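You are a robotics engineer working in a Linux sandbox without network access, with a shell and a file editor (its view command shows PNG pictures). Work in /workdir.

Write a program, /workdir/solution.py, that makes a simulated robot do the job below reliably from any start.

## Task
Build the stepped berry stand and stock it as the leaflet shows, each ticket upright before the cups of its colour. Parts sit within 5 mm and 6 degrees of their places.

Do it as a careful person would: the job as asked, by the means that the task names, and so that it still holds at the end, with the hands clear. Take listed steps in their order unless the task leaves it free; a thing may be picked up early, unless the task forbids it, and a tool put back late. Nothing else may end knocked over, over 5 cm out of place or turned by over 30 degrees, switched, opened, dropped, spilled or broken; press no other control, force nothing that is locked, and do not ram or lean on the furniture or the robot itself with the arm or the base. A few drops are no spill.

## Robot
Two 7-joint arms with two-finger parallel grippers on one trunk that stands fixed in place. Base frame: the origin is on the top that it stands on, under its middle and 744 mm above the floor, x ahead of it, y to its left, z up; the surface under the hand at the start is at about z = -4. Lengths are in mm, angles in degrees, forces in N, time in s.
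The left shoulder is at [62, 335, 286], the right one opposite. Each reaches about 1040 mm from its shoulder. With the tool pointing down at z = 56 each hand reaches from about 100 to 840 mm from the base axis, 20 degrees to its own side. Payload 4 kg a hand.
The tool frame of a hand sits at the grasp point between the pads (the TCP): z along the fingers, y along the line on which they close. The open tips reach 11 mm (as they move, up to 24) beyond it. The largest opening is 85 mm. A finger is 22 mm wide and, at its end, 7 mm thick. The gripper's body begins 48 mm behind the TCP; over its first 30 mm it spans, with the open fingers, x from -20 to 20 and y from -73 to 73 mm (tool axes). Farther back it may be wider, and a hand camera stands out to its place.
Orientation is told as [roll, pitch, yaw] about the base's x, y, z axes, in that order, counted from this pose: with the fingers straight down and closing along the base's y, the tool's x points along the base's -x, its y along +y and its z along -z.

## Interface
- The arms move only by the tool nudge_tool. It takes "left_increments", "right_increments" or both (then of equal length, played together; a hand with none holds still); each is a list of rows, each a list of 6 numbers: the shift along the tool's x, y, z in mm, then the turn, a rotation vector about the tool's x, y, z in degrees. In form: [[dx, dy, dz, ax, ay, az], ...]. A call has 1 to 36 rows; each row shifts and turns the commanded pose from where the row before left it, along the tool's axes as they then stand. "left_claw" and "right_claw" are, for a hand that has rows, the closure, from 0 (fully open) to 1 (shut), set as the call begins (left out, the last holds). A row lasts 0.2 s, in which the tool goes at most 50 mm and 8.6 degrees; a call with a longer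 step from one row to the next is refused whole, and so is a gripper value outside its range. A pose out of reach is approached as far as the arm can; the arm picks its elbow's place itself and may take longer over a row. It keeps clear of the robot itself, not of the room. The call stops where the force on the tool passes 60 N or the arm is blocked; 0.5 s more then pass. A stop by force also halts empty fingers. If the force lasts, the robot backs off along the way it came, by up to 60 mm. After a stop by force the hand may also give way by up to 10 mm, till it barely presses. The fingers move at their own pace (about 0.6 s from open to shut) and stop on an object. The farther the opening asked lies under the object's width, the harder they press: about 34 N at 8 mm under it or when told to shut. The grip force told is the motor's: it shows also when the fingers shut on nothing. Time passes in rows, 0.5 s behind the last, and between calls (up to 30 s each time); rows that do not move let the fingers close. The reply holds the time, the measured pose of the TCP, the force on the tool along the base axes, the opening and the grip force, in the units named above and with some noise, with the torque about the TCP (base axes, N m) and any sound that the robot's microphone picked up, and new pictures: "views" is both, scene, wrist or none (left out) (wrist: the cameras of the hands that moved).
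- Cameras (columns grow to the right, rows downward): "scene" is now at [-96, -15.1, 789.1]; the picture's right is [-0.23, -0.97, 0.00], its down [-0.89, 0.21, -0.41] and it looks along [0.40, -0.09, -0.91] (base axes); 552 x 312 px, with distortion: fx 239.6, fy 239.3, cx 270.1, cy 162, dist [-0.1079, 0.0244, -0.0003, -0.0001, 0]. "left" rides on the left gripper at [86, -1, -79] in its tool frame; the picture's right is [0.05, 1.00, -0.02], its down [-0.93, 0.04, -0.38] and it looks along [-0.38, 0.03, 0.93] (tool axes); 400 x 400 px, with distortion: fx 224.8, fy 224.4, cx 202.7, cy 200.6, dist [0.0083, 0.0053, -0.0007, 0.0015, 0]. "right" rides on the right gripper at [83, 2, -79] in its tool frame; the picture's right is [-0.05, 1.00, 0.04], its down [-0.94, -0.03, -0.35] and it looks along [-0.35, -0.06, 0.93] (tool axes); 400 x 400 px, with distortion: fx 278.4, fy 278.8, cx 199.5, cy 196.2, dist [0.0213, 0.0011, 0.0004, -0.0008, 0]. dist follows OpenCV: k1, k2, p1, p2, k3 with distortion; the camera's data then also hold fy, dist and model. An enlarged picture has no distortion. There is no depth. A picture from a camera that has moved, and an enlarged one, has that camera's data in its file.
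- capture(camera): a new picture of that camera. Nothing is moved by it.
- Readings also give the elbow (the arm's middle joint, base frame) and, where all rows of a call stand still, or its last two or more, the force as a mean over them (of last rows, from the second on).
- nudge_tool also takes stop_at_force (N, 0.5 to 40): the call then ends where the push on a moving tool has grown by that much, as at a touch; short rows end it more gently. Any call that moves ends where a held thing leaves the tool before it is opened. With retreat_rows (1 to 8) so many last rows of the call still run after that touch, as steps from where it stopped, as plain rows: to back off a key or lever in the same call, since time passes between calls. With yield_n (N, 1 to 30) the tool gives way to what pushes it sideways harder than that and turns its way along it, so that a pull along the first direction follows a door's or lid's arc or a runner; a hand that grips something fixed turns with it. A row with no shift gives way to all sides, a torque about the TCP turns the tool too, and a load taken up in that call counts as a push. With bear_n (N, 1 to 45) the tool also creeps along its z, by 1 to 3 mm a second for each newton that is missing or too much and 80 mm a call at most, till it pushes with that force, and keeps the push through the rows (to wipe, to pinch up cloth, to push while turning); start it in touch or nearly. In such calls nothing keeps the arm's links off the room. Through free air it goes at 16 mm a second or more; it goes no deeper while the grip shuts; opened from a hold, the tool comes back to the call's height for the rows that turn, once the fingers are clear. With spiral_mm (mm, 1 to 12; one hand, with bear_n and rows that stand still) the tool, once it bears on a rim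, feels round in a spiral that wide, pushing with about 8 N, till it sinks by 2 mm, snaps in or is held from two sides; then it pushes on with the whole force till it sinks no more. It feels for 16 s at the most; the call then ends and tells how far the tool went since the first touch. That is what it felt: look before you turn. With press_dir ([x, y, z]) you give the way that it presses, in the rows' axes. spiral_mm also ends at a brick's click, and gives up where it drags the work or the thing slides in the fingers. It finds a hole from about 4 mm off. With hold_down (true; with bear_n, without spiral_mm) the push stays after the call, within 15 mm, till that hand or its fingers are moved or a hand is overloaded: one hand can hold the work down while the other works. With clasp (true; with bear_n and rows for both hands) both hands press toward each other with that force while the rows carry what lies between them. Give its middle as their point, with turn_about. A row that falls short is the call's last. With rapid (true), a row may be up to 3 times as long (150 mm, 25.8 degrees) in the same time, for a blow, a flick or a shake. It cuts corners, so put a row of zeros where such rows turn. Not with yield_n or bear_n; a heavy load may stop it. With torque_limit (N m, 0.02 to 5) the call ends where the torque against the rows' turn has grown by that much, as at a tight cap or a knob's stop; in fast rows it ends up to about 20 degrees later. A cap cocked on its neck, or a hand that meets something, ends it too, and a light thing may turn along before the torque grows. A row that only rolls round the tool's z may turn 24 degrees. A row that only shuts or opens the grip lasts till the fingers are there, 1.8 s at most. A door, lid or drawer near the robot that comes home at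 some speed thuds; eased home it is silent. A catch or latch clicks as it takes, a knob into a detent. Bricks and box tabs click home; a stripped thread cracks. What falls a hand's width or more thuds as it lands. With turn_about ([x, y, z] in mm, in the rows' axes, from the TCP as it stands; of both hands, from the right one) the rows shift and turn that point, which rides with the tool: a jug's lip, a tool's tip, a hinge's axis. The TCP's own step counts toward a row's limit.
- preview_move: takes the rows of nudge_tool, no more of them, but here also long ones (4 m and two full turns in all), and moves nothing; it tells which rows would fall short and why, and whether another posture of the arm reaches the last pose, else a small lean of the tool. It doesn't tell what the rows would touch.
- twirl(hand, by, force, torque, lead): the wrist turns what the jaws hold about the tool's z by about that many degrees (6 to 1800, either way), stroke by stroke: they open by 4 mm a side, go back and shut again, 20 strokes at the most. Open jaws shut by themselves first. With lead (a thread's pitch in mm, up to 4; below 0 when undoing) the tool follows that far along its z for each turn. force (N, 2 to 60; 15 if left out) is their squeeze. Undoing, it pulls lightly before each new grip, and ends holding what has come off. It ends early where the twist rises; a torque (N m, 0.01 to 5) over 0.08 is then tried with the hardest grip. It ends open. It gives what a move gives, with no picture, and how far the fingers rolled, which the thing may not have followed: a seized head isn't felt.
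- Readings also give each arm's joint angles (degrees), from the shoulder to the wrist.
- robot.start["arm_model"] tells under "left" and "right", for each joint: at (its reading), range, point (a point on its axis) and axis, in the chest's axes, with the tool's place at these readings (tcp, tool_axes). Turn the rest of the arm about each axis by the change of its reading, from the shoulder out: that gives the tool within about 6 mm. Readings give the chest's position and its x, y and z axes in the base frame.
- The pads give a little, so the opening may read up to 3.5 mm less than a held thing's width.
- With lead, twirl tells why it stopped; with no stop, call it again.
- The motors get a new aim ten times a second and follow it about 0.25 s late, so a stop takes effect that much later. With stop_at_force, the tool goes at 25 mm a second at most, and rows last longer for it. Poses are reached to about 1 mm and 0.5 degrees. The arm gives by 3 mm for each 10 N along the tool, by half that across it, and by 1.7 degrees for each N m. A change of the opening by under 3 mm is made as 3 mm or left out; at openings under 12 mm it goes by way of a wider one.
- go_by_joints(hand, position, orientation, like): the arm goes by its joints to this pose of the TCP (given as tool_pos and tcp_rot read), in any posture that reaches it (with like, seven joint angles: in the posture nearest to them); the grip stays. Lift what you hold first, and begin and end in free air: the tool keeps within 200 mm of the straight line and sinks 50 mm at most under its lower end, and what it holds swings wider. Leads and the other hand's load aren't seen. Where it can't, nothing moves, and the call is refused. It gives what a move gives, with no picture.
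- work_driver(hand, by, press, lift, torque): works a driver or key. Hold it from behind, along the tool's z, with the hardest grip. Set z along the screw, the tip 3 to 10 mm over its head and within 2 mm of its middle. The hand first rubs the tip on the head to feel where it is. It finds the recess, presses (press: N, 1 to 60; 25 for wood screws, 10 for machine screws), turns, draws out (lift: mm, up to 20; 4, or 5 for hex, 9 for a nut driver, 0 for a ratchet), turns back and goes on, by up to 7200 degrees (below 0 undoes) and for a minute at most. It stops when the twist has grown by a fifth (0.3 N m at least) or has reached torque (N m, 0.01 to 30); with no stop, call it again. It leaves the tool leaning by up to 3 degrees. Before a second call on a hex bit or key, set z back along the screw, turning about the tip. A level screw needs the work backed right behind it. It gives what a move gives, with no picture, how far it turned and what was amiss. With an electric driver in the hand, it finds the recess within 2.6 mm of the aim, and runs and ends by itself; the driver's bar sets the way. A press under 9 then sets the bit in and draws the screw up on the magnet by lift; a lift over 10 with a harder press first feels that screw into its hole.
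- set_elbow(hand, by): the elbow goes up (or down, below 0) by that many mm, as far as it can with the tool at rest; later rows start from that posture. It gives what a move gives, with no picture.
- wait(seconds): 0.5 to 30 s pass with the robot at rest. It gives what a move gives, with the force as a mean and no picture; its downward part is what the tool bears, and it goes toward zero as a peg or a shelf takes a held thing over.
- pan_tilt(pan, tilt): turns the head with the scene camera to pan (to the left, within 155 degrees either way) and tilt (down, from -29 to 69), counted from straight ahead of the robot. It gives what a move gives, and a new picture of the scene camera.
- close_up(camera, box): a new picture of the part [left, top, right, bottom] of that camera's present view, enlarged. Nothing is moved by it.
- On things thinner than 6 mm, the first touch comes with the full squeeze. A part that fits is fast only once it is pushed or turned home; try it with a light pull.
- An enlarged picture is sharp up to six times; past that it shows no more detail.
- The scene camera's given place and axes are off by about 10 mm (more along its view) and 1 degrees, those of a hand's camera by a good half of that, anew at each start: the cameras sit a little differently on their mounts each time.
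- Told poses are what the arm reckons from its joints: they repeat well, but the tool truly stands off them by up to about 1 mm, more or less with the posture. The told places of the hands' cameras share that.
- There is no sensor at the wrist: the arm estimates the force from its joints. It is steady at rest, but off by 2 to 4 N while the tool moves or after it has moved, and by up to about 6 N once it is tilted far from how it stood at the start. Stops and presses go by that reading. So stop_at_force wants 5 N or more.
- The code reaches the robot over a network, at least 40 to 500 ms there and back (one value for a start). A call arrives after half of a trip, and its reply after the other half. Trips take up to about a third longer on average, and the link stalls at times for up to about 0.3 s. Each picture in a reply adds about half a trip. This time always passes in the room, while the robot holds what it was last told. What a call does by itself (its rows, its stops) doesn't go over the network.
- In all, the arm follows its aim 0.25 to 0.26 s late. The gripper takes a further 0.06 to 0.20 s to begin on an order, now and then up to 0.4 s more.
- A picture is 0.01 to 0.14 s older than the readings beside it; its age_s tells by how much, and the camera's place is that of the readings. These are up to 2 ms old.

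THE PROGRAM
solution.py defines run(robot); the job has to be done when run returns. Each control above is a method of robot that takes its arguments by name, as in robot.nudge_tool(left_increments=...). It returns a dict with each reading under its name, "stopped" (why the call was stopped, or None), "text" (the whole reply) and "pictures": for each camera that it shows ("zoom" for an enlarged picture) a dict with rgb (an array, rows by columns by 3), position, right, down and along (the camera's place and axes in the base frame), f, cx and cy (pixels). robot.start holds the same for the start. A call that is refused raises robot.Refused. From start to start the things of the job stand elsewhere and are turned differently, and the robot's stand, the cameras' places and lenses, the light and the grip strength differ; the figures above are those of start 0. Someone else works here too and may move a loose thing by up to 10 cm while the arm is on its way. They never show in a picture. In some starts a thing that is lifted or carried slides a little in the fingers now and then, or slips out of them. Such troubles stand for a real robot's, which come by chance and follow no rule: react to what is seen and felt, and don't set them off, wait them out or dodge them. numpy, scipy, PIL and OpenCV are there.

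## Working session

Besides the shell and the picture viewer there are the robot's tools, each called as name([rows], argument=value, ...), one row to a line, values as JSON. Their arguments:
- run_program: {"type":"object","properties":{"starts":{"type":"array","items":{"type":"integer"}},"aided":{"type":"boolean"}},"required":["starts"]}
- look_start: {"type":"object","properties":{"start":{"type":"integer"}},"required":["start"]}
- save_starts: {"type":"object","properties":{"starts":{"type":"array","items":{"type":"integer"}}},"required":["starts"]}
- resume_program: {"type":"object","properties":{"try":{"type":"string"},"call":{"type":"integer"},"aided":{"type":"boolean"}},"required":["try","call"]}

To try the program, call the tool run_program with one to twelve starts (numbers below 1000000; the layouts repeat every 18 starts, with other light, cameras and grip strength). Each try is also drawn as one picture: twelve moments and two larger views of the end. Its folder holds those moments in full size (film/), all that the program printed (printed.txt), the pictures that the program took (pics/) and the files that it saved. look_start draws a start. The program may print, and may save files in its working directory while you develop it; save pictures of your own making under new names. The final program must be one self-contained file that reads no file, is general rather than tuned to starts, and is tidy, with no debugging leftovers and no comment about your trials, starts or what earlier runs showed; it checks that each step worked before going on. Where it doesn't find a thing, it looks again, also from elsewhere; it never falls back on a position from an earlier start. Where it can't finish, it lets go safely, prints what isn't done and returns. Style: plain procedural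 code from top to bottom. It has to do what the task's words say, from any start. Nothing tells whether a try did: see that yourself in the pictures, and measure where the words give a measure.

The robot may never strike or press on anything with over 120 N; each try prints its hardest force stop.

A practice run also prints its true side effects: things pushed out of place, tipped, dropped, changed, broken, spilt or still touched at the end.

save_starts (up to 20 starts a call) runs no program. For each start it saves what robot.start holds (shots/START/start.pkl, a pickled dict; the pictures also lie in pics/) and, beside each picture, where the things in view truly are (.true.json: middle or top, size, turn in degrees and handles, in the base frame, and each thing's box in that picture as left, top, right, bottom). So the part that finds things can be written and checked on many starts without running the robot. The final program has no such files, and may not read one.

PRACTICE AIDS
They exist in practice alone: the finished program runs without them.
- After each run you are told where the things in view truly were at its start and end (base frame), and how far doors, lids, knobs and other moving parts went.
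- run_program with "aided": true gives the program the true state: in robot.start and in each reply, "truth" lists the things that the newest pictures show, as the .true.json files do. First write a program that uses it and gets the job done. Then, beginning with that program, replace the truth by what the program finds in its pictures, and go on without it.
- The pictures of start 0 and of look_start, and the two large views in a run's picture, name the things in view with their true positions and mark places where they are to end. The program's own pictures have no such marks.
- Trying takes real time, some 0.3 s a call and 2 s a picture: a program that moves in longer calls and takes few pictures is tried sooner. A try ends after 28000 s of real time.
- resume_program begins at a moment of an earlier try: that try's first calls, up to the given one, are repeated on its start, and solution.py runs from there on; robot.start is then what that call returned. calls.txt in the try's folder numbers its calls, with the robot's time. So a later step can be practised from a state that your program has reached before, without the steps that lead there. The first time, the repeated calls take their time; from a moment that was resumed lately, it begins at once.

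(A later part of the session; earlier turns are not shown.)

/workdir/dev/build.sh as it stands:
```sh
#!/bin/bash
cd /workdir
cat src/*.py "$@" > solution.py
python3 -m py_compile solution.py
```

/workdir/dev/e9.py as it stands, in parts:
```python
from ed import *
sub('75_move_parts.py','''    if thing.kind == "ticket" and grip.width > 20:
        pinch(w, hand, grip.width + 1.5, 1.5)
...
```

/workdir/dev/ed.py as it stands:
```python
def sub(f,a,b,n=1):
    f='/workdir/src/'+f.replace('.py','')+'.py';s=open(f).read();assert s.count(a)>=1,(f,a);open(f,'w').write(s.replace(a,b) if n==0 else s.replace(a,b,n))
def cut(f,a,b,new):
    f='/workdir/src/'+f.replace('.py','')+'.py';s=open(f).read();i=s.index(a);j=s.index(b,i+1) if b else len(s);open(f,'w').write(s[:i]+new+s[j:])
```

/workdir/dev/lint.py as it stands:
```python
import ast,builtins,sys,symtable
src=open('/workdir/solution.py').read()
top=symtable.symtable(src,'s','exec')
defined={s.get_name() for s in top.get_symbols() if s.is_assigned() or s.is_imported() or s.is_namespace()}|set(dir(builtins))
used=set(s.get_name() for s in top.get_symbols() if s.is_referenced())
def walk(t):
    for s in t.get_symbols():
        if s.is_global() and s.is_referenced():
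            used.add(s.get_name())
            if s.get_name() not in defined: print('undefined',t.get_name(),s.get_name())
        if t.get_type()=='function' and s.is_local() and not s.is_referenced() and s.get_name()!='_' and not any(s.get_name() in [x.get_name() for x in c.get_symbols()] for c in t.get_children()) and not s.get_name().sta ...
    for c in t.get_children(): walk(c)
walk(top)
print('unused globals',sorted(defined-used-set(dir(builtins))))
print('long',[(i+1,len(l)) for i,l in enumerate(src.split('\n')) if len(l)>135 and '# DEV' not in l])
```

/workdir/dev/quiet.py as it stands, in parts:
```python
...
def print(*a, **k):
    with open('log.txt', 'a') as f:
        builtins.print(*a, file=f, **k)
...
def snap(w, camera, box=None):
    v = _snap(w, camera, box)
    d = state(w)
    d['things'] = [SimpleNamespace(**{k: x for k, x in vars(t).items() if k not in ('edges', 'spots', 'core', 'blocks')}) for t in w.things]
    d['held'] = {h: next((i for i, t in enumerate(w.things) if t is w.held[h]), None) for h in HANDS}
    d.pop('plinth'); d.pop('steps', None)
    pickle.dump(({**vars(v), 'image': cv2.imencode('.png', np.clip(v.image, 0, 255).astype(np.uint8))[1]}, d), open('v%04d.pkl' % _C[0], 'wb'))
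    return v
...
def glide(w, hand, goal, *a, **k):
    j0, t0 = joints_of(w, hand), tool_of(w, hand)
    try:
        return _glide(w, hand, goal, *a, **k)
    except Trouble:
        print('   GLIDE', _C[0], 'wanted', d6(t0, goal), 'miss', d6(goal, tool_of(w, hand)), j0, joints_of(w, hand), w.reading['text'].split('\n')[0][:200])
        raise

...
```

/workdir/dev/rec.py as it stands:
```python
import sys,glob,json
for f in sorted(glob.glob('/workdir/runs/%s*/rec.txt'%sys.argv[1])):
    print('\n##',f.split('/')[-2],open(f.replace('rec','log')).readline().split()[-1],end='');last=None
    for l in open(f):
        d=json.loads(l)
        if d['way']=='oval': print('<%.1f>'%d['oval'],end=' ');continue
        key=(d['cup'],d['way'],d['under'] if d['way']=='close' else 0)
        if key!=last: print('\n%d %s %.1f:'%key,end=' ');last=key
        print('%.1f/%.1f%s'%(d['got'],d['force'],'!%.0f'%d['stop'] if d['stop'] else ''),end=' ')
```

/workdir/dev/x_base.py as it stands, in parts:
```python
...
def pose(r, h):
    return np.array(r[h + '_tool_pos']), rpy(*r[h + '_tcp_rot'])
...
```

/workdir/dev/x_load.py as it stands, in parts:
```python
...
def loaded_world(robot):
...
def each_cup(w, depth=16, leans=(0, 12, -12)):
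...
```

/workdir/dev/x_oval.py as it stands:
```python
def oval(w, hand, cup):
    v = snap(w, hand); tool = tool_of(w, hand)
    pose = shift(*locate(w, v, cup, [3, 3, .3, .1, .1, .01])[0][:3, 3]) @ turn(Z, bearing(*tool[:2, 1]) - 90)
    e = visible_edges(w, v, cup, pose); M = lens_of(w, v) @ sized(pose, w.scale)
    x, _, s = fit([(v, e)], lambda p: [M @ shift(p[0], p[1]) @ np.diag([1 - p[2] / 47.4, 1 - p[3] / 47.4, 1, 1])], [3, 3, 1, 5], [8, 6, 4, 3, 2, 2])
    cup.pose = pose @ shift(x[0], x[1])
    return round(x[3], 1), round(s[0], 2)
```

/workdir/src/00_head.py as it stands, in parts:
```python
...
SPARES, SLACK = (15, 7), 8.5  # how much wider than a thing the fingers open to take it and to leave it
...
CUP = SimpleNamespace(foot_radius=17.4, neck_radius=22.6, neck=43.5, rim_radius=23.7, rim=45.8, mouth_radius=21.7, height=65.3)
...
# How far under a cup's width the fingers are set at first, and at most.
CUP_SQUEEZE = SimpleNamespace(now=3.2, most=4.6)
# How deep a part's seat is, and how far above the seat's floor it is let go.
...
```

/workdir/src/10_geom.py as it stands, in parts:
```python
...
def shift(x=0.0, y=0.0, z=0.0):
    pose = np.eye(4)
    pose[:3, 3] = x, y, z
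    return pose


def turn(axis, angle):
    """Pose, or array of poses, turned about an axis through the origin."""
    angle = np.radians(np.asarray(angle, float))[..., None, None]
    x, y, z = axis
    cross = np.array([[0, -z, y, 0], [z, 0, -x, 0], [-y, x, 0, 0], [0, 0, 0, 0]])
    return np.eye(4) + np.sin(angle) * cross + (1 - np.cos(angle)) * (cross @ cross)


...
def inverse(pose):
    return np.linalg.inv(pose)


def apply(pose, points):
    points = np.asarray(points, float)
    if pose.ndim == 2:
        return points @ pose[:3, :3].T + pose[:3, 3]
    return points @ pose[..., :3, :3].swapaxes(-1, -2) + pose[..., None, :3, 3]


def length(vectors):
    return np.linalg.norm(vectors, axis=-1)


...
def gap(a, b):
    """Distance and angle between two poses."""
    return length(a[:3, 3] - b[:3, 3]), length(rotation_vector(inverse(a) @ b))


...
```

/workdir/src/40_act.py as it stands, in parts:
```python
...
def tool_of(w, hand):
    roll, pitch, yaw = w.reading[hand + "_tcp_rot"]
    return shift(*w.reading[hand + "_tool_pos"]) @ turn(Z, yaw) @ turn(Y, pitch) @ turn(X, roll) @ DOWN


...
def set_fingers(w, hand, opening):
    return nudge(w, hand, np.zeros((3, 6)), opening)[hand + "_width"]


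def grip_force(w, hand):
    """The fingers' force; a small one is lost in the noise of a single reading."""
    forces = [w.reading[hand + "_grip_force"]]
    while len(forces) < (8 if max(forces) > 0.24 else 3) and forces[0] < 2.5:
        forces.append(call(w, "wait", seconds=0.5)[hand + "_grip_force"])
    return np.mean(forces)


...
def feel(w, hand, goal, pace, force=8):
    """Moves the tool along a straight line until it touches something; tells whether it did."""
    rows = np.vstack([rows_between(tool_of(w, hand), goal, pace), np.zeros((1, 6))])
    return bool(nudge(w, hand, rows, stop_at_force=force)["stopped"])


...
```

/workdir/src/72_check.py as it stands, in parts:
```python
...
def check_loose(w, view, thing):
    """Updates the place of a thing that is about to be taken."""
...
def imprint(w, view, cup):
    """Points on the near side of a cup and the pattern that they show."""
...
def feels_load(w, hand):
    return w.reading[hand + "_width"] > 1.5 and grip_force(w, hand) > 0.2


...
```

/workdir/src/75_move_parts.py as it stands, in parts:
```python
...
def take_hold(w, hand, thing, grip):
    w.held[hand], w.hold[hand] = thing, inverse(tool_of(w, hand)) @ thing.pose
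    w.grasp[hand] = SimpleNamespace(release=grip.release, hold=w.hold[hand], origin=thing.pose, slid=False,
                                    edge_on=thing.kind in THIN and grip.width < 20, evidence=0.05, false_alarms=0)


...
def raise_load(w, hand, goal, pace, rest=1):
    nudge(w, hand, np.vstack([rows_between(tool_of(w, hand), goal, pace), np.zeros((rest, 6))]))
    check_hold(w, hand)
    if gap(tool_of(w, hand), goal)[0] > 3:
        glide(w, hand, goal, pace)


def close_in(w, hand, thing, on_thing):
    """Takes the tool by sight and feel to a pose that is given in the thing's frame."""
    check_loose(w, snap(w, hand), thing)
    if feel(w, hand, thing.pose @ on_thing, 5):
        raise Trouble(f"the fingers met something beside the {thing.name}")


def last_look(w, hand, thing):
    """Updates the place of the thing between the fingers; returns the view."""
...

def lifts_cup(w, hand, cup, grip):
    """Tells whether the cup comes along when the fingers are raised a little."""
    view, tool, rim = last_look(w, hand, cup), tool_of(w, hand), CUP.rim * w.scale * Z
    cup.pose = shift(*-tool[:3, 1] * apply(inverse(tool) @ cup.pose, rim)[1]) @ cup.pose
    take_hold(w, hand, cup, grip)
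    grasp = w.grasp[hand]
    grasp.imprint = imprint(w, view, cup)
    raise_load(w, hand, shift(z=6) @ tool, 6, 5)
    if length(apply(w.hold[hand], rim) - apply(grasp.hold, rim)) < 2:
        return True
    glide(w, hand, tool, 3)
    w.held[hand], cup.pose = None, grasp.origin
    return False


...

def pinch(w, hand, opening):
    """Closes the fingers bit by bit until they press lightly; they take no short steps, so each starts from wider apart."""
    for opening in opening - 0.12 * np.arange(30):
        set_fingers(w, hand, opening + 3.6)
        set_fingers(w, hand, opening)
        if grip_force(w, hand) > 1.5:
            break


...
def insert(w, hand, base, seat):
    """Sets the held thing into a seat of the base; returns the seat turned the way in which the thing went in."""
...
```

run_program(starts=[79,75], aided=true)

```text
start 79: the program ran to its end; ended at 1193 s after 683 calls; force stops 0; side effects: bs cranberry0 broken; bs cranberry1 broken; bs blueberry0 broken; bs blueberry2 broken; bs gooseberry0 broken; picture: runs/048_start79/film.png
truly, at the start (base frame, mm): grooved plinth middle [368.0, -36.0, 8.0], turned -97.0 degrees; stepped side middle [561.0, 278.0, 58.0], turned 63.0 degrees; stepped side middle [608.0, 254.0, 58.0], turned 63.0 degrees; cup tread middle [201.0, 293.0, -3.0], turned 81.0 degrees; cup tread middle [319.0, 358.0, -3.0], turned -102.0 degrees; cup tread middle [445.0, 294.0, -3.0], turned -105.0 degrees; cranberry cup middle [177.0, -87.0, 26.0], turned 75.0 degrees; cranberry cup middle [353.0, -294.0, 26.0], turned -91.0 degrees; cranberry cup middle [265.0, -329.0, 26.0], turned 169.0 degrees; cranberry ticket middle [439.0, -354.0, 16.0], turned -99.0 degrees; blueberry cup middle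 [531.0, -307.0, 26.0], turned 112.0 degrees; blueberry cup middle [609.0, -430.0, 26.0], turned 5.0 degrees; blueberry cup middle [174.0, -217.0, 26.0], turned 99.0 degrees; blueberry ticket middle [427.0, -433.0, 16.0], turned 81.0 degrees; gooseberry cup middle [147.0, 110.0, 26.0], turned -50.0 degrees; gooseberry cup middle [154.0, -368.0, 26.0], turned 163.0 degrees
truly, at the end (base frame, mm): grooved plinth middle [368.0, -36.0, 8.0], turned -97.0 degrees; stepped side middle [561.0, 278.0, 58.0], turned 63.0 degrees; stepped side middle [608.0, 254.0, 58.0], turned 63.0 degrees; cup tread middle [201.0, 293.0, -3.0], turned 81.0 degrees; cup tread middle [319.0, 358.0, -3.0], turned -102.0 degrees; cup tread middle [445.0, 294.0, -3.0], turned -105.0 degrees; cranberry cup middle [177.0, -86.0, 26.0], turned 75.0 degrees; cranberry cup middle [354.0, -290.0, 26.0], turned -93.0 degrees; cranberry cup middle [259.0, -337.0, 26.0], turned 163.0 degrees; cranberry ticket middle [439.0, -354.0, 16.0], turned -99.0 degrees; blueberry cup middle [532.0, -304.0, 26.0], turned 110.0 degrees; blueberry cup middle [626.0, -427.0, 26.0], turned 16.0 degrees; blueberry cup middle [174.0, -219.0, 26.0], turned 100.0 degrees; blueberry ticket middle [427.0, -433.0, 16.0], turned 81.0 degrees; gooseberry cup middle [147.0, 111.0, 26.0], turned -50.0 degrees; gooseberry cup middle [154.0, -368.0, 26.0], turned 163.0 degrees
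50 43.2 43.2 | 37 43.2 43.2 | 50 43.2 43.2 | 37 43.2 43.2 | 50 43.2 43.2 | 37 43.2 43.2 | 50 43.2 43.2 | 37 43.2 43.2 | 60 43.2 43.2 | 20 43.2 43.2 |

start 75: the program ran to its end; ended at 1465 s after 1172 calls; force stops 0; side effects: none; picture: runs/048_start75/film.png
truly, at the start (base frame, mm): grooved plinth middle [305.0, -252.0, 14.0], turned 178.0 degrees; stepped side middle [532.0, 79.0, 63.0], turned 77.0 degrees; stepped side middle [585.0, 67.0, 63.0], turned 77.0 degrees; cup tread middle [174.0, 109.0, 2.0], turned 84.0 degrees; cup tread middle [314.0, 65.0, 2.0], turned -95.0 degrees; cup tread middle [421.0, 105.0, 2.0], turned -92.0 degrees; cranberry cup middle [-36.0, -458.0, 31.0], turned 92.0 degrees; cranberry cup middle [88.0, -450.0, 31.0], turned -148.0 degrees; cranberry cup middle [312.0, -590.0, 31.0], turned -139.0 degrees; cranberry ticket middle [399.0, -539.0, 21.0], turned -98.0 degrees; blueberry cup middle [372.0, -736.0, 31.0], turned 28.0 degrees; blueberry cup middle [84.0, -595.0, 31.0], turned -106.0 degrees; blueberry cup middle [531.0, -567.0, 31.0], turned -6.0 degrees; blueberry ticket middle [410.0, -461.0, 21.0], turned 82.0 degrees; gooseberry cup middle [219.0, -526.0, 31.0], turned 14.0 degrees; gooseberry cup middle [341.0, -461.0, 31.0], turned 49.0 degrees
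truly, at the end (base frame, mm): grooved plinth middle [305.0, -252.0, 14.0], turned 178.0 degrees; stepped side middle [532.0, 79.0, 63.0], turned 77.0 degrees; stepped side middle [585.0, 67.0, 63.0], turned 77.0 degrees; cup tread middle [174.0, 109.0, 2.0], turned 84.0 degrees; cup tread middle [314.0, 65.0, 2.0], turned -95.0 degrees; cup tread middle [421.0, 105.0, 2.0], turned -92.0 degrees; cranberry cup middle [-36.0, -458.0, 31.0], turned 92.0 degrees; cranberry cup middle [88.0, -450.0, 31.0], turned -148.0 degrees; cranberry cup middle [311.0, -591.0, 31.0], turned -138.0 degrees; cranberry ticket middle [399.0, -539.0, 21.0], turned -98.0 degrees; blueberry cup middle [377.0, -751.0, 31.0], turned 28.0 degrees; blueberry cup middle [84.0, -595.0, 31.0], turned -108.0 degrees; blueberry cup middle [527.0, -568.0, 31.0], turned -3.0 degrees; blueberry ticket middle [410.0, -461.0, 21.0], turned 82.0 degrees; gooseberry cup middle [208.0, -518.0, 31.0], turned 2.0 degrees; gooseberry cup middle [339.0, -462.0, 31.0], turned 50.0 degrees
50 43.0 43.0 | 37 43.0 43.0 | 50 43.0 43.0 | 37 43.0 43.0 | 50 43.0 43.0 | 37 43.0 43.0 | 50 43.0 43.0 | 37 43.0 43.0 | 60 43.0 43.0 | 20 43.0 43.0 |
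```

```bash
cd /workdir; python3 dev/rec.py 048
```

```text
## 048_start75 45.4
0 close 2.0: 1.0/2.8 1.0/2.4 1.0/3.9 1.0/2.3 0.6/1.1 1.0/2.5 1.0/1.7 1.0/3.1 1.0/2.0 0.6/1.1 <0.1> 1.0/2.2 1.0/1.3 1.0/3.2 1.0/2.5 0.6/1.0 1.0/2.2 1.0/2.0 1.0/3.2 1.0/2.4 0.6/1.9 <0.0> 
0 close 2.4: 1.0/2.7 1.3/3.8 1.0/2.8!1 <0.1> 1.3/4.1 1.7/8.2 1.7/8.2 1.3/4.1!1 <0.0> 
0 close 2.8: 1.3/4.4 1.7/0.3!1 <0.6> 1.7/2.4 1.7/1.8 1.3/1.2 1.7/3.0 2.7/7.4 1.7/1.9 1.3/1.5 1.7/3.2 1.7/1.8 1.3/1.4 <0.8> 
0 close 3.2: 1.7/2.0 2.4/3.5 2.7/8.5 2.7/8.6 2.7/8.8 2.7/8.0 2.7/8.0 2.7/8.5 2.7/7.6 2.7/8.1 <0.7> 2.7/8.4 2.7/7.8 2.7/8.2 2.7/7.9 2.7/7.9 2.7/8.0 2.7/8.2 2.7/7.1 2.7/7.0 2.7/7.4 <0.9> 
0 close 3.8: 2.4/4.4 2.4/4.2 2.4/4.7 2.4/5.5 2.7/3.1!1 <1.2> 3.4/8.0 3.4/7.8 3.4/8.7 3.4/8.1 3.4/7.6 3.4/8.2 3.4/8.1 3.4/7.3 3.4/8.0 3.4/7.9 <1.4> 
1 wedge-1 0.0: 2.7/7.7!17 <-0.1> 2.7/6.9!16 <0.1> 2.4/6.6 <0.2> 2.7/6.3 <0.1> 2.7/7.0 <0.3> 2.7/7.1!16 <0.4> 2.7/7.7 <0.5> 2.7/7.1!11 <0.3> 2.7/6.9 <0.2> 2.4/6.0 <0.3> 2.4/6.4 <0.2> 3.1/3.8!23 <0.6> 2.7/7.0 <0.4> 2.4/5.8 <0.5> 2.4/6.2 <0.5> 2.4/5.1!12 <0.6> 
2 close 2.0: 1.3/1.0 1.3/0.1 1.3/0.3 1.3/0.7 1.3/0.1 1.3/0.4 1.3/0.2 1.3/0.1 1.3/0.1 1.3/0.1 <0.0> 1.7/1.2 1.7/1.3 1.3/0.7 1.3/0.2 1.3/0.8 1.3/0.6 1.3/0.5 1.3/0.1 1.3/0.1 1.3/0.2 <0.0> 
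2 close 2.4: 1.7/1.6 1.7/1.9 1.3/0.4 1.7/2.1 1.7/1.2 1.3/0.4 1.3/0.3 1.7/3.0 1.7/1.3 1.3/1.1 <0.1> 1.3/0.1 1.7/2.7 1.7/0.9 1.7/1.0 1.7/1.0 1.3/0.0 1.7/2.1 1.7/1.7 1.7/0.6 1.7/1.0 <0.1> 
2 close 2.8: 1.7/1.8 1.7/1.4 1.7/1.2 2.4/2.4 1.7/1.8 1.7/0.8 2.4/2.5 1.7/1.7 1.7/0.9 2.4/2.4 <0.1> 1.7/1.4 1.7/1.3 2.4/2.9 1.7/1.6 1.7/1.0 2.4/3.0 1.7/1.6 1.7/0.4 2.4/3.0 1.7/1.5 <0.1> 
2 close 3.2: 2.4/3.1 3.1/7.9 3.1/7.5 3.1/8.7 3.1/8.0 3.1/8.1 3.1/7.8 3.1/8.3 2.4/2.0 2.4/3.0 <0.1> 3.1/8.4 3.1/7.7 2.4/2.0 2.4/3.5 2.4/1.8 2.4/3.6 2.4/1.8 2.4/3.7 2.4/1.8 2.4/4.0 <0.1> 
2 close 3.8: 2.7/4.6 2.7/5.3 3.1/8.0 2.7/4.5 2.7/4.9 2.7/5.4 2.7/5.9!1 <0.3> 2.7/5.2!1 <0.4> 
4 close 2.0: 1.0/2.2 1.0/1.5 1.0/1.3 1.0/2.3 1.0/1.3 1.0/1.2 1.0/2.6 1.0/1.2 1.0/1.4 1.0/2.2 <0.5> 1.0/1.4 1.0/1.1 1.0/2.7 1.0/1.8 1.0/0.9 1.0/2.3 1.0/1.3 1.0/1.2 1.0/2.5 1.0/1.4 <-0.2> 
4 close 2.4: 1.3/3.3 1.7/8.1 2.4/7.8 1.0/2.4 1.3/3.4 1.0/1.7 1.3/2.9 2.4/8.5 1.0/2.1 1.3/3.4 <0.2> 1.0/1.5!1 <0.2> 
4 close 2.8: 1.3/3.9 1.3/4.3 -7.4/0.1!1 <0.4> 1.3/3.5 1.7/3.3!1 <0.8> 
4 close 3.2: 2.4/4.5 1.7/2.1 2.4/4.0 2.7/7.8 2.7/8.0 2.7/8.2 2.7/8.6 1.7/2.7!1 <0.7> 2.4/4.2 2.7/8.1 2.7/8.3 1.7/1.9!1 <1.1> 
4 close 3.8: 2.4/4.7 2.4/4.6 2.4/4.9 2.4/5.3 2.7/4.3!1 <1.5> 2.7/0.8!1 <1.6> 
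5 wedge-1 0.0: 2.7/6.5!13 <0.0> 2.7/6.1 <0.0> 2.7/5.4 <0.0> 2.7/6.0 <0.1> 2.7/6.2 <0.0> 2.7/5.9 <0.2> 2.7/5.9 <0.3> 2.7/5.9 <0.1> 2.7/6.7 <0.0> 2.7/5.4 <0.1> 2.7/5.6 <0.2> 2.7/6.5 <0.3> 2.7/5.0 <0.2> 2.7/7.2 <0.4> 2.7/6.4!9 <0.2> 
7 wedge+1 0.0: 1.7/8.3!17 <0.0> 1.3/7.5 <0.0> 2.4/6.2!20 <0.1> 1.7/9.7!19 <0.1> 1.7/7.9!17 <0.1> 2.4/8.2!23 <0.4> 1.7/8.0!17 <0.2> 1.3/7.4 <0.4> 2.7/6.0!23 <0.3> 1.7/8.3!17 <0.5> 1.3/7.6 <0.6> 1.3/6.8!14 <0.7> 2.4/7.9!22 <0.6> 1.7/7.9 <0.6> 2.4/6.3 <0.9> 2.4/6.4 <0.9> 
8 close 2.0: 1.3/1.5 1.3/0.7 1.3/0.6 1.3/0.3 1.3/0.4 1.3/0.8 1.3/1.6 1.3/1.0 1.3/0.5 1.3/0.1 <-0.2> 1.3/0.6 1.3/0.6 1.0/0.2 1.3/1.5 1.3/1.1 1.3/0.9 1.3/0.6 1.3/0.5 1.3/0.5 1.3/0.1 <0.0> 
8 close 2.4: 1.3/1.3 1.3/0.7 1.3/0.4 1.7/3.0 1.3/1.5 1.3/1.5 1.3/1.0 1.7/2.4 1.3/1.1 1.3/0.8 <-0.1> 1.3/0.9 1.7/2.5 1.3/1.6 1.3/1.4 1.7/2.8 1.3/1.6 1.3/0.6 1.3/1.3 1.7/1.9 1.3/1.5 <-0.2> 
8 close 2.8: 1.7/2.6 1.3/1.6 1.7/2.8 1.7/1.8 2.7/6.8 1.7/2.0 1.7/3.2 1.7/2.2 1.3/1.4 1.7/3.0 <-0.1> 1.7/2.1 1.7/3.4 1.7/1.7 1.3/1.5 1.7/3.1 1.3/1.7 1.7/3.0 1.7/1.8 1.3/1.3 1.7/3.1 <0.1> 
8 close 3.2: 1.7/3.6 1.3/2.0!1 <0.3> 2.4/1.7 2.7/2.9 2.4/1.9 2.4/0.9 2.4/3.2 2.4/1.7 2.4/1.3 2.4/2.8 2.4/1.8 2.4/0.7 <0.4> 
8 close 3.8: 2.7/2.1!1 <0.9> 2.7/1.7 3.1/3.5 3.4/8.1 2.7/2.5 3.1/3.1 2.7/2.9 3.1/3.5 2.7/1.8 3.1/3.7 2.7/2.2 <0.7> 
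## 048_start79 73.2
0 close 2.0: 1.5/0.3 1.5/1.0 1.5/0.4 1.5/0.0 1.5/0.0 1.5/0.1 1.5/0.8 1.5/1.1 1.5/0.7 1.5/0.3 <0.1> 1.5/0.1 1.5/0.9 1.5/0.9 1.5/0.0 1.5/0.0 1.5/0.1 1.5/0.2 1.5/0.1 1.5/0.1 1.5/0.1 <-0.1> 
0 close 2.4: 2.3/0.4 2.3/0.1 2.3/0.2 2.3/0.1 2.3/0.2 2.3/0.6 2.3/0.5 2.3/0.4 2.1/0.1 2.1/0.5 <0.1> 2.1/0.4 2.1/0.1 2.1/0.6 1.5/0.6 1.5/0.5 2.9/0.4 2.3/0.2 2.3/0.5 2.3/0.0 2.3/0.2 <0.1> 
0 close 2.8: 2.3/0.8 2.3/0.1 2.3/0.0 2.3/0.5 2.3/0.3 2.3/1.0 2.1/0.8 3.1/1.3 2.9/0.5 2.9/0.9 <0.1> 2.9/0.7 2.9/0.6 2.9/0.2 2.9/0.6 2.9/0.4 2.3/0.8 2.3/0.4 2.3/0.6 2.3/0.2 2.3/0.2 <0.2> 
0 close 3.2: 3.1/1.0 3.1/0.9 2.9/0.2 2.9/0.3 2.9/0.5 2.9/0.7 2.3/0.3!1 <4.5> 
1 wedge-1 0.0: 4.0/3.2 <0.1> 4.0/0.8!23 <-0.2> 3.7/1.9 <0.1> 4.0/2.8 <0.2> 3.7/1.9 <0.3> 3.1/1.4!22 <0.3> 4.0/2.0!14 <0.5> 3.7/2.2 <0.3> 4.5/1.6 <1.0> 4.0/1.4 <1.3> 4.0/0.5 <0.9> 4.0/1.3 <1.4> 3.7/0.7 <1.5> 3.7/1.3 <1.4> 3.7/0.3 <1.4> 4.5/1.1 <1.4> 
2 close 2.0: 1.2/0.4 1.2/0.2 2.1/0.9 2.1/0.6 2.1/0.3 2.1/0.5 1.5/0.4 1.5/0.2 1.5/0.7 1.5/0.8 <0.0> 1.5/0.9 1.2/0.5 1.2/0.3 1.2/0.5 2.1/0.7 2.1/0.6 2.1/0.6 1.5/0.3 1.5/0.1 1.5/0.7 <-0.1> 
2 close 2.4: 3.7/2.8 3.7/2.1 2.3/1.1 2.3/1.0 2.3/1.1 2.1/1.1 2.1/0.2 2.1/0.4 2.1/1.0 2.1/0.5 <0.0> 2.9/0.0!1 <4.9> 
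3 wedge+1 0.0: 3.7/2.4 <0.0> 6.1/1.7 <1.0> 4.0/2.1 <1.1> 4.0/0.7!13 <1.2> 4.0/1.2 <1.1> 4.0/0.6!13 <1.2> 3.7/1.9 <1.2> 3.7/0.3 <1.2> 3.7/0.9 <1.2> 3.7/1.7 <1.1> 3.7/0.7 <1.2> 4.5/2.3 <1.2> 4.0/1.5 <1.2> 4.0/1.7 <1.2> 3.7/1.5 <1.3> 3.7/1.0 <1.3> 
4 close 2.0: 1.5/0.4 1.5/0.5 2.1/0.2!1 <5.2> 
5 wedge-1 0.0: 3.7/2.9 <-0.1> 4.0/0.0 <1.2> 3.7/0.9 <1.2> 3.7/1.5!13 <1.2> 4.5/1.7!14 <1.0> 4.0/1.2!14 <1.1> 4.0/2.2!14 <1.0> 4.0/0.6!12 <1.1> 3.7/1.5!14 <1.2> 3.7/1.5!14 <1.1> 3.7/1.2!13 <1.2> 
6 close 2.0: 1.5/0.5 1.5/0.2 1.5/0.7 1.5/0.1!1 <4.8> 
8 close 2.0: 1.5/0.6 1.5/0.7 1.5/0.5 1.2/0.2 3.7/2.7 1.5/0.5 1.5/0.8 0.7/0.1!1 <5.1> 
```

```bash
cd /workdir; grep -E "cup (left|right)|wedge|match|TROUBLE" runs/043_start79/log.txt | head -75 | sed 's/  */ /g' | cut -c1-110 | awk '/match/{gsub(/[][]/," "); printf("   m%s x%.1f z%.1f sw%.0f F%s;",$2,$4,$6,$8,$11);next}{printf("\n%s",$0)}'; echo; grep -B1 "True" runs/043_start{75,79,81,82}/log.txt | grep -o "row [0-9]*" | sort | uniq -c
```

```text
red cup left cost 0.5 lean 0 [ 352.1 -293.39 -9.24]
 wedge 3.2 3.1 1.6 1.4 True
 wedge 2.5 1.5 2.7 4.4 True
 wedge 1.8 1.5 2.5 5.5 True
 wedge 1.5 1.5 0.2 2.7 False
TROUBLE: the fingers did not get hold of the red cup.
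red cup left cost 0.1 lean 0 [ 265.11 -328.65 -9.24]
 wedge 1.9 2.1 0.5 1.3 False   m0.95 x0.5 z5.5 sw0 F0.1;
 wedge 2.3 1.5 0.4 1.4 False   m0.96 x0.5 z6.0 sw-0 F1.1;
 wedge 2.7 2.9 1.8 2.1 False   m0.97 x0.0 z5.5 sw0 F0.7;
 wedge 3.1 2.9 0.6 1.7 False   m0.97 x-0.0 z6.0 sw-0 F0.5;
TROUBLE: the fingers did not get hold of the red cup.
red cup left cost 0.1 lean 0 [177.22 -87.13 -9.22]
 wedge 3.5 2.9 1.1 2.0 False   m0.95 x-0.0 z0.5 sw-0 F0.9;   m0.91 x0.0 z-0.0 sw-0 F0.9;   m0.69 x0.0 z0.0 sw-0 F0.7;   m0.7 x-0.1 z-0.0 sw0 F0.9;   m0.69 x0.1 z-1.0 sw-0 F0.7;
red cup right cost 1.2 lean 12 [ 351.45 -297.05 -8.88]
 wedge 3.2 2.9 0.7 0.0 False
 wedge 4.1 3.7 1.3 0.2 False
 wedge 4.6 4.5 2.6 2.3 False   m0.92 x-0.1 z-0.5 sw0 F1.3;   m0.83 x0.0 z0.0 sw0 F2.1;   m0.76 x0.2 z0.5 sw-1 F1.9;   m0.76 x-0.1 z-1.0 sw-0 F1.3;   m0.74 x0.1 z0.5 sw-0 F2.5;
red cup left cost 2.3 lean 0 [ 264.63 -330.98 -8.68]
 wedge 3.5 3.7 1.5 3.2 False   m0.91 x0.0 z-0.5 sw-0 F0.9;   m0.9 x-0.0 z0.5 sw-0 F1.0;   m0.75 x0.1 z-1.0 sw-1 F1.6;   m0.75 x-0.0 z1.0 sw1 F1.4;   m0.76 x0.0 z-0.5 sw0 F1.9;
blue cup right cost 0.8 lean 0 [ 607.18 -429.11 -9.24]
 wedge 4.6 4.0 4.5 2.6 False   m0.96 x-0.1 z-0.0 sw0 F3.1;   m0.87 x0.1 z-0.5 sw-0 F3.4;   m0.61 x-0.0 z1.0 sw0 F3.4;   m0.62 x0.1 z-1.0 sw-0 F3.3;   m0.67 x0.6 z-0.5 sw-1 F3.2;
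blue cup right cost 0.3 lean 0 [ 529.75 -305.53 -9.3 ]
 wedge 4.1 3.7 1.0 -2.2 True
 wedge 3.4 3.7 2.4 1.4 False   m0.95 x0.0 z-0.0 sw0 F2.0;   m0.82 x0.1 z0.5 sw-2 F1.8;   m0.72 x-0.0 z-0.5 sw0 F1.2;   m0.71 x-0.0 z-0.0 sw0 F2.0;   m0.71 x0.1 z0.5 sw-1 F2.0;
blue cup left cost 1.1 lean 0 [ 173.4 -217.88 -9.21]
 wedge 3.5 2.9 0.9 2.9 False   m0.94 x0.5 z5.0 sw-0 F0.8;
 wedge 3.9 3.7 2.1 1.3 False   m0.9 x0.0 z4.5 sw0 F0.5;
 wedge 4.3 4.5 2.7 1.9 False   m0.97 x-0.0 z-0.5 sw0 F2.1;   m0.93 x0.0 z0.5 sw0 F1.8;   m0.65 x0.1 z-1.0 sw-1 F2.4;   m0.62 x-0.5 z1.0 sw0 F1.8;   m0.63 x-0.0 z0.5 sw0 F1.7;
green cup right cost 1.5 lean 0 [147.07 110.22 -9.24]
 wedge 3.4 2.9 1.7 0.5 False   m0.93 x0.0 z0.5 sw0 F1.1;   m0.94 x0.0 z0.5 sw0 F0.9;   m0.78 x0.0 z-0.5 sw-0 F1.3;   m0.75 x-0.5 z0.0 sw-0 F0.3;   m0.7 x0.5 z-0.5 sw0 F1.3;
green cup right cost 1.6 lean 12 [ 322.67 -409.99 -9.24]
 wedge 3.4 2.9 1.5 0.9 False   m0.92 x0.0 z0.0 sw-0 F1.4;
      1 row 10
      2 row 11
      2 row 13
      1 row 14
      2 row 15
      1 row 16
      1 row 17
      2 row 18
      5 row 19
      3 row 20
      1 row 21
```

```bash
cd /workdir && python3 - <<'E'
import sys; sys.path.insert(0,'dev')
from ed import *
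cut('75_move_parts','def lifts_cup','def pinch','''def slide_on(w, hand, goal):
    """Pushes the narrowed fingers down over a cup's lid, anew where they catch; tells whether they got there."""
    glide(w, hand, shift(z=28) @ goal, 3)
    return any(not feel(w, hand, goal, 1.2, 13) or gap(tool_of(w, hand), goal)[0] < 3 for _ in range(3))


def lifts_cup(w, hand, cup, grip, least):
    """Tells whether the cup comes along, held with the least force or more, when the fingers are raised a little."""
    view, tool, rim = last_look(w, hand, cup), tool_of(w, hand), CUP.rim * w.scale * Z
    cup.pose = shift(*-tool[:3, 1] * apply(inverse(tool) @ cup.pose, rim)[1]) @ cup.pose
    take_hold(w, hand, cup, grip)
    grasp = w.grasp[hand]
    grasp.imprint = imprint(w, view, cup)
    raise_load(w, hand, shift(z=6) @ tool, 6, 5)
    if length(apply(w.hold[hand], rim) - apply(grasp.hold, rim)) < 2 and grip_force(w, hand) >= least:
        return True
    glide(w, hand, tool, 3)
    w.held[hand], cup.pose = None, grasp.origin
    return False


def grip_cup(w, hand, cup, grip, on_cup):
    """Slides the fingers, set a little too narrow, down over the lid: jaws that close on the thin cup can crush it.

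    The squeeze is raised while cups are held weakly and lowered where the fingers stick. Tells whether the cup is held.
    """
    squeeze = w.squeeze[hand]
    for attempt in range(4):
        close_in(w, hand, cup, shift(*30 * cup.pose[2, :3]) @ on_cup)
        set_fingers(w, hand, grip.width - squeeze.now)
        check_loose(w, snap(w, hand), cup)
        passed = slide_on(w, hand, cup.pose @ on_cup)
        print("  wedge", round(squeeze.now, 1), round(grip.width - w.reading[hand + "_width"], 1), w.reading[hand + "_grip_force"], not passed)  # DEV
        if not passed:
            squeeze.now = squeeze.most = max(squeeze.now - 0.6, 1.8)
        elif feels_load(w, hand) and lifts_cup(w, hand, cup, grip, 1.2 * (squeeze.now < squeeze.most - 0.3 and attempt < 2)):
            squeeze.now = min(squeeze.now + np.clip(1 - w.reading[hand + "_grip_force"] / 2.6, -0.5, 0.5), squeeze.most)
            return True
        else:
            squeeze.most = min(max(squeeze.most, squeeze.now + 0.4), CUP_SQUEEZE.most + 0.8)
            squeeze.now = min(squeeze.now + 0.8, squeeze.most)
        set_fingers(w, hand, grip.opening)
        glide(w, hand, shift(z=32) @ cup.pose @ on_cup, 8)
    return False


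''')
sub('00_head','now=3.2, most=4.6','now=3.5, most=4.7')
E
cat > dev/x3.py <<'E'
def run(robot):
    w = loaded_world(robot); W = 47.4 * w.scale; P = builtins.print
    for i, hand, cup, rel in each_cup(w, 16, (0, 12, -12) ):
        try:
            o0 = oval(w, hand, cup)[0]
            g = SimpleNamespace(width=W, release=W + SLACK, opening=W + 15)
            for k in range(4):
                print('cup', i, hand[0])
                at = shift(*cup.pose[:3, 3]) @ turn(Z, 8 * k - 12) @ rel
                if grip_cup(w, hand, cup, g, inverse(cup.pose) @ at):
                    low = w.grasp[hand].origin
                    glide(w, hand, low @ inverse(w.hold[hand]), 4)
                    set_fingers(w, hand, W + 12); w.held[hand] = None; cup.pose = low
                    glide(w, hand, shift(z=32) @ tool_of(w, hand), 8)
                o = oval(w, hand, cup)[0]; print('oval %.1f' % (o - o0))
                if o - o0 > 2.5: break
        except Trouble as e:
            print('T', e); w.held[hand] = None
E
cat > dev/wl.sh <<'E'
#!/bin/bash
for f in /workdir/runs/$1*/log.txt; do echo; echo "## $f"; grep -E "^cup|cup (left|right)|wedge|match|oval|^T|stopped" $f | sed 's/[][]/ /g' | awk '/^cup/{if($2!=c){printf("\n%s%s ",$2,$3)};c=$2;n=0;next} /cup (left|right)/{printf("| %s ",substr($3,1,1));n=0;next} /stopped/{printf("!");next} /wedge/{printf("%s/%s%s ",$2,$4,$5=="True"?"STUCK":"");n=0;next} /match/{if(!n++)printf("%s>%s ",($6>2||$6<-2)?"SLID":"",$11);next} /oval/{printf("<%s> ",$2);next} {printf("%s ",$0)}'; done
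E
chmod +x dev/wl.sh; dev/build.sh dev/quiet.py dev/x_load.py dev/x_oval.py dev/x3.py; python3 dev/lint.py | grep undef
```

```text
(no output)
```

run_program(starts=[78,79,82,73,1,81], aided=true)

```text
start 78: the program ran to its end; ended at 1125 s after 865 calls; force stops 0; side effects: bs cranberry1 broken; bs cranberry2 broken; picture: runs/049_start78/film.png
truly, at the start (base frame, mm): grooved plinth middle [263.0, 53.0, 14.0], turned -94.0 degrees; stepped side middle [441.0, 205.0, 59.0], turned 88.0 degrees; stepped side middle [490.0, 204.0, 59.0], turned 88.0 degrees; cup tread middle [171.0, 457.0, 3.0], turned 90.0 degrees; cup tread middle [294.0, 359.0, 3.0], turned -89.0 degrees; cup tread middle [391.0, 361.0, 3.0], turned -99.0 degrees; cranberry cup middle [194.0, -277.0, 29.0], turned -80.0 degrees; cranberry cup middle [338.0, -446.0, 29.0], turned 23.0 degrees; cranberry cup middle [559.0, -266.0, 29.0], turned 162.0 degrees; cranberry ticket middle [406.0, -256.0, 20.0], turned -93.0 degrees; blueberry cup middle [226.0, -165.0, 29.0], turned -106.0 degrees; blueberry cup middle [-10.0, -194.0, 29.0], turned 32.0 degrees; blueberry cup middle [430.0, -64.0, 29.0], turned -80.0 degrees; blueberry ticket middle [410.0, -184.0, 21.0], turned -93.0 degrees; gooseberry cup middle [342.0, -383.0, 29.0], turned 162.0 degrees; gooseberry cup middle [101.0, -166.0, 29.0], turned 80.0 degrees
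truly, at the end (base frame, mm): grooved plinth middle [263.0, 53.0, 14.0], turned -94.0 degrees; stepped side middle [441.0, 205.0, 59.0], turned 88.0 degrees; stepped side middle [490.0, 204.0, 59.0], turned 88.0 degrees; cup tread middle [171.0, 457.0, 3.0], turned 90.0 degrees; cup tread middle [294.0, 359.0, 3.0], turned -89.0 degrees; cup tread middle [391.0, 361.0, 3.0], turned -99.0 degrees; cranberry cup middle [339.0, -448.0, 29.0], turned 24.0 degrees; cranberry cup middle [561.0, -265.0, 29.0], turned 163.0 degrees; cranberry ticket middle [406.0, -256.0, 20.0], turned -93.0 degrees; blueberry cup middle [-12.0, -195.0, 29.0], turned 32.0 degrees; blueberry cup middle [430.0, -62.0, 29.0], turned -83.0 degrees; blueberry ticket middle [410.0, -184.0, 21.0], turned -93.0 degrees; gooseberry cup middle [343.0, -382.0, 29.0], turned 163.0 degrees; gooseberry cup middle [99.0, -167.0, 29.0], turned 75.0 degrees; gooseberry cup middle [507.0, -268.0, 29.0], turned 21.0 degrees; gooseberry ticket middle [402.0, -328.0, 21.0], turned -93.0 degrees

start 79: the program ran to its end; ended at 2017 s after 1195 calls; force stops 0; side effects: none; picture: runs/049_start79/film.png
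truly, at the start (base frame, mm): grooved plinth middle [368.0, -36.0, 8.0], turned -97.0 degrees; stepped side middle [561.0, 278.0, 58.0], turned 63.0 degrees; stepped side middle [608.0, 254.0, 58.0], turned 63.0 degrees; cup tread middle [201.0, 293.0, -3.0], turned 81.0 degrees; cup tread middle [319.0, 358.0, -3.0], turned -102.0 degrees; cup tread middle [445.0, 294.0, -3.0], turned -105.0 degrees; cranberry cup middle [177.0, -87.0, 26.0], turned 75.0 degrees; cranberry cup middle [353.0, -294.0, 26.0], turned -91.0 degrees; cranberry cup middle [265.0, -329.0, 26.0], turned 169.0 degrees; cranberry ticket middle [439.0, -354.0, 16.0], turned -99.0 degrees; blueberry cup middle [531.0, -307.0, 26.0], turned 112.0 degrees; blueberry cup middle [609.0, -430.0, 26.0], turned 5.0 degrees; blueberry cup middle [174.0, -217.0, 26.0], turned 99.0 degrees; blueberry ticket middle [427.0, -433.0, 16.0], turned 81.0 degrees; gooseberry cup middle [147.0, 110.0, 26.0], turned -50.0 degrees; gooseberry cup middle [154.0, -368.0, 26.0], turned 163.0 degrees
truly, at the end (base frame, mm): grooved plinth middle [368.0, -36.0, 8.0], turned -97.0 degrees; stepped side middle [561.0, 278.0, 58.0], turned 63.0 degrees; stepped side middle [608.0, 254.0, 58.0], turned 63.0 degrees; cup tread middle [201.0, 293.0, -3.0], turned 81.0 degrees; cup tread middle [319.0, 358.0, -3.0], turned -102.0 degrees; cup tread middle [445.0, 294.0, -3.0], turned -105.0 degrees; cranberry cup middle [170.0, -90.0, 26.0], turned 79.0 degrees; cranberry cup middle [347.0, -293.0, 26.0], turned -86.0 degrees; cranberry cup middle [265.0, -330.0, 26.0], turned 167.0 degrees; cranberry ticket middle [439.0, -354.0, 16.0], turned -99.0 degrees; blueberry cup middle [531.0, -305.0, 26.0], turned 130.0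 degrees; blueberry cup middle [617.0, -425.0, 26.0], turned 29.0 degrees; blueberry cup middle [175.0, -220.0, 26.0], turned 95.0 degrees; blueberry ticket middle [427.0, -433.0, 16.0], turned 81.0 degrees; gooseberry cup middle [146.0, 112.0, 26.0], turned -45.0 degrees; gooseberry cup middle [154.0, -368.0, 26.0], turned 163.0 degrees

start 82: the program ran to its end; ended at 2098 s after 1489 calls; force stops 0; side effects: bs blueberry1 broken; picture: runs/049_start82/film.png
truly, at the start (base frame, mm): grooved plinth middle [374.0, -105.0, 16.0], turned -78.0 degrees; stepped side middle [456.0, 248.0, 64.0], turned 101.0 degrees; stepped side middle [507.0, 258.0, 64.0], turned 101.0 degrees; cup tread middle [115.0, 92.0, 5.0], turned 121.0 degrees; cup tread middle [234.0, 224.0, 5.0], turned -82.0 degrees; cup tread middle [367.0, 239.0, 5.0], turned -68.0 degrees; cranberry cup middle [451.0, -568.0, 33.0], turned -15.0 degrees; cranberry cup middle [518.0, -462.0, 33.0], turned 169.0 degrees; cranberry cup middle [606.0, -226.0, 33.0], turned 162.0 degrees; cranberry ticket middle [589.0, -383.0, 23.0], turned -79.0 degrees; blueberry cup middle [195.0, -328.0, 33.0], turned 38.0 degrees; blueberry cup middle [171.0, -253.0, 33.0], turned 73.0 degrees; blueberry cup middle [350.0, -455.0, 33.0], turned -50.0 degrees; blueberry ticket middle [574.0, -308.0, 23.0], turned 101.0 degrees; gooseberry cup middle [370.0, -334.0, 33.0], turned 168.0 degrees; gooseberry cup middle [481.0, -286.0, 33.0], turned 135.0 degrees
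truly, at the end (base frame, mm): grooved plinth middle [374.0, -105.0, 16.0], turned -78.0 degrees; stepped side middle [456.0, 248.0, 64.0], turned 101.0 degrees; stepped side middle [507.0, 258.0, 64.0], turned 101.0 degrees; cup tread middle [115.0, 92.0, 5.0], turned 121.0 degrees; cup tread middle [234.0, 224.0, 5.0], turned -82.0 degrees; cup tread middle [367.0, 239.0, 5.0], turned -68.0 degrees; cranberry cup middle [448.0, -570.0, 30.0], turned 7.0 degrees; cranberry cup middle [516.0, -466.0, 32.0], turned -161.0 degrees; cranberry cup middle [605.0, -227.0, 31.0], turned 156.0 degrees; cranberry ticket middle [589.0, -383.0, 23.0], turned -79.0 degrees; blueberry cup middle [198.0, -336.0, 33.0], turned 42.0 degrees; blueberry cup middle [177.0, -264.0, 33.0], turned 79.0 degrees; blueberry cup middle [350.0, -455.0, 33.0], turned -53.0 degrees; blueberry ticket middle [574.0, -308.0, 23.0], turned 101.0 degrees; gooseberry cup middle [369.0, -333.0, 33.0], turned 169.0 degrees; gooseberry cup middle [482.0, -286.0, 33.0], turned 125.0 degrees

start 73: the program ran to its end; ended at 1157 s after 892 calls; force stops 0; side effects: none; picture: runs/049_start73/film.png
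truly, at the start (base frame, mm): grooved plinth middle [323.0, -140.0, 7.0], turned 13.0 degrees; stepped side middle [459.0, 112.0, 51.0], turned 94.0 degrees; stepped side middle [506.0, 116.0, 51.0], turned 94.0 degrees; cup tread middle [131.0, 145.0, -3.0], turned -84.0 degrees; cup tread middle [270.0, 125.0, -3.0], turned -66.0 degrees; cup tread middle [366.0, 202.0, -3.0], turned -78.0 degrees; cranberry cup middle [541.0, -188.0, 22.0], turned 81.0 degrees; cranberry cup middle [433.0, -444.0, 22.0], turned 171.0 degrees; cranberry cup middle [228.0, -596.0, 22.0], turned -173.0 degrees; cranberry ticket middle [536.0, -380.0, 14.0], turned -85.0 degrees; blueberry cup middle [272.0, -333.0, 22.0], turned 169.0 degrees; blueberry cup middle [320.0, -533.0, 22.0], turned -99.0 degrees; blueberry cup middle [625.0, -427.0, 22.0], turned 10.0 degrees; blueberry ticket middle [530.0, -310.0, 14.0], turned 95.0 degrees; gooseberry cup middle [442.0, -379.0, 22.0], turned -29.0 degrees; gooseberry cup middle [282.0, -401.0, 22.0], turned 88.0 degrees
truly, at the end (base frame, mm): grooved plinth middle [323.0, -140.0, 7.0], turned 13.0 degrees; stepped side middle [459.0, 112.0, 51.0], turned 94.0 degrees; stepped side middle [506.0, 116.0, 51.0], turned 94.0 degrees; cup tread middle [131.0, 145.0, -3.0], turned -84.0 degrees; cup tread middle [270.0, 125.0, -3.0], turned -66.0 degrees; cup tread middle [366.0, 202.0, -3.0], turned -78.0 degrees; cranberry cup middle [537.0, -185.0, 22.0], turned 85.0 degrees; cranberry cup middle [434.0, -442.0, 22.0], turned 172.0 degrees; cranberry cup middle [229.0, -595.0, 22.0], turned -170.0 degrees; cranberry ticket middle [536.0, -380.0, 14.0], turned -85.0 degrees; blueberry cup middle [272.0, -333.0, 22.0], turned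 174.0 degrees; blueberry cup middle [319.0, -531.0, 22.0], turned -105.0 degrees; blueberry cup middle [621.0, -423.0, 22.0], turned 28.0 degrees; blueberry ticket middle [530.0, -310.0, 14.0], turned 95.0 degrees; gooseberry cup middle [446.0, -375.0, 22.0], turned -26.0 degrees; gooseberry cup middle [283.0, -400.0, 22.0], turned 86.0 degrees

start 1: the program ran to its end; ended at 1104 s after 879 calls; force stops 0; side effects: none; picture: runs/049_start1/film.png
truly, at the start (base frame, mm): grooved plinth middle [323.0, -140.0, 7.0], turned 13.0 degrees; stepped side middle [459.0, 112.0, 51.0], turned 94.0 degrees; stepped side middle [506.0, 116.0, 51.0], turned 94.0 degrees; cup tread middle [131.0, 145.0, -3.0], turned -84.0 degrees; cup tread middle [270.0, 125.0, -3.0], turned -66.0 degrees; cup tread middle [366.0, 202.0, -3.0], turned -78.0 degrees; cranberry cup middle [541.0, -188.0, 22.0], turned 81.0 degrees; cranberry cup middle [433.0, -444.0, 22.0], turned 171.0 degrees; cranberry cup middle [228.0, -596.0, 22.0], turned -173.0 degrees; cranberry ticket middle [536.0, -380.0, 14.0], turned -85.0 degrees; blueberry cup middle [272.0, -333.0, 22.0], turned 169.0 degrees; blueberry cup middle [320.0, -533.0, 22.0], turned -99.0 degrees; blueberry cup middle [625.0, -427.0, 22.0], turned 10.0 degrees; blueberry ticket middle [530.0, -310.0, 14.0], turned 95.0 degrees; gooseberry cup middle [442.0, -379.0, 22.0], turned -29.0 degrees; gooseberry cup middle [282.0, -401.0, 22.0], turned 88.0 degrees
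truly, at the end (base frame, mm): grooved plinth middle [323.0, -140.0, 7.0], turned 13.0 degrees; stepped side middle [459.0, 112.0, 51.0], turned 94.0 degrees; stepped side middle [506.0, 116.0, 51.0], turned 94.0 degrees; cup tread middle [131.0, 145.0, -3.0], turned -84.0 degrees; cup tread middle [270.0, 125.0, -3.0], turned -66.0 degrees; cup tread middle [366.0, 202.0, -3.0], turned -78.0 degrees; cranberry cup middle [541.0, -190.0, 22.0], turned 84.0 degrees; cranberry cup middle [434.0, -442.0, 22.0], turned 171.0 degrees; cranberry cup middle [226.0, -595.0, 22.0], turned -169.0 degrees; cranberry ticket middle [536.0, -380.0, 14.0], turned -85.0 degrees; blueberry cup middle [271.0, -334.0, 22.0], turned 175.0 degrees; blueberry cup middle [315.0, -535.0, 22.0], turned -105.0 degrees; blueberry cup middle [626.0, -427.0, 22.0], turned 5.0 degrees; blueberry ticket middle [530.0, -310.0, 14.0], turned 95.0 degrees; gooseberry cup middle [442.0, -378.0, 22.0], turned -26.0 degrees; gooseberry cup middle [280.0, -403.0, 22.0], turned 86.0 degrees

start 81: the program ran to its end; ended at 1356 s after 886 calls; force stops 0; side effects: none; picture: runs/049_start81/film.png
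truly, at the start (base frame, mm): grooved plinth middle [294.0, 150.0, 14.0], turned -90.0 degrees; stepped side middle [496.0, 464.0, 61.0], turned 102.0 degrees; stepped side middle [545.0, 474.0, 61.0], turned 102.0 degrees; cup tread middle [118.0, 518.0, 4.0], turned -139.0 degrees; cup tread middle [286.0, 525.0, 4.0], turned -93.0 degrees; cup tread middle [387.0, 523.0, 4.0], turned -99.0 degrees; cranberry cup middle [123.0, 87.0, 30.0], turned -117.0 degrees; cranberry cup middle [217.0, -112.0, 30.0], turned -162.0 degrees; cranberry cup middle [567.0, -165.0, 30.0], turned -98.0 degrees; cranberry ticket middle [416.0, -132.0, 21.0], turned -91.0 degrees; blueberry cup middle [307.0, -75.0, 30.0], turned -162.0 degrees; blueberry cup middle [530.0, -277.0, 30.0], turned -33.0 degrees; blueberry cup middle [212.0, -281.0, 30.0], turned -98.0 degrees; blueberry ticket middle [417.0, -58.0, 21.0], turned 89.0 degrees; gooseberry cup middle [247.0, -216.0, 30.0], turned -10.0 degrees; gooseberry cup middle [524.0, -39.0, 30.0], turned -6.0 degrees
truly, at the end (base frame, mm): grooved plinth middle [294.0, 150.0, 14.0], turned -90.0 degrees; stepped side middle [496.0, 464.0, 61.0], turned 102.0 degrees; stepped side middle [545.0, 474.0, 61.0], turned 102.0 degrees; cup tread middle [118.0, 518.0, 4.0], turned -139.0 degrees; cup tread middle [286.0, 525.0, 4.0], turned -93.0 degrees; cup tread middle [387.0, 523.0, 4.0], turned -99.0 degrees; cranberry cup middle [121.0, 90.0, 31.0], turned -119.0 degrees; cranberry cup middle [216.0, -109.0, 31.0], turned -163.0 degrees; cranberry cup middle [570.0, -169.0, 31.0], turned -97.0 degrees; cranberry ticket middle [416.0, -132.0, 21.0], turned -91.0 degrees; blueberry cup middle [305.0, -75.0, 31.0], turned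 -161.0 degrees; blueberry cup middle [533.0, -273.0, 31.0], turned -31.0 degrees; blueberry cup middle [209.0, -283.0, 31.0], turned -105.0 degrees; blueberry ticket middle [417.0, -58.0, 21.0], turned 89.0 degrees; gooseberry cup middle [310.0, -277.0, 31.0], turned -10.0 degrees; gooseberry cup middle [518.0, -30.0, 20.0], turned 24.0 degrees
```

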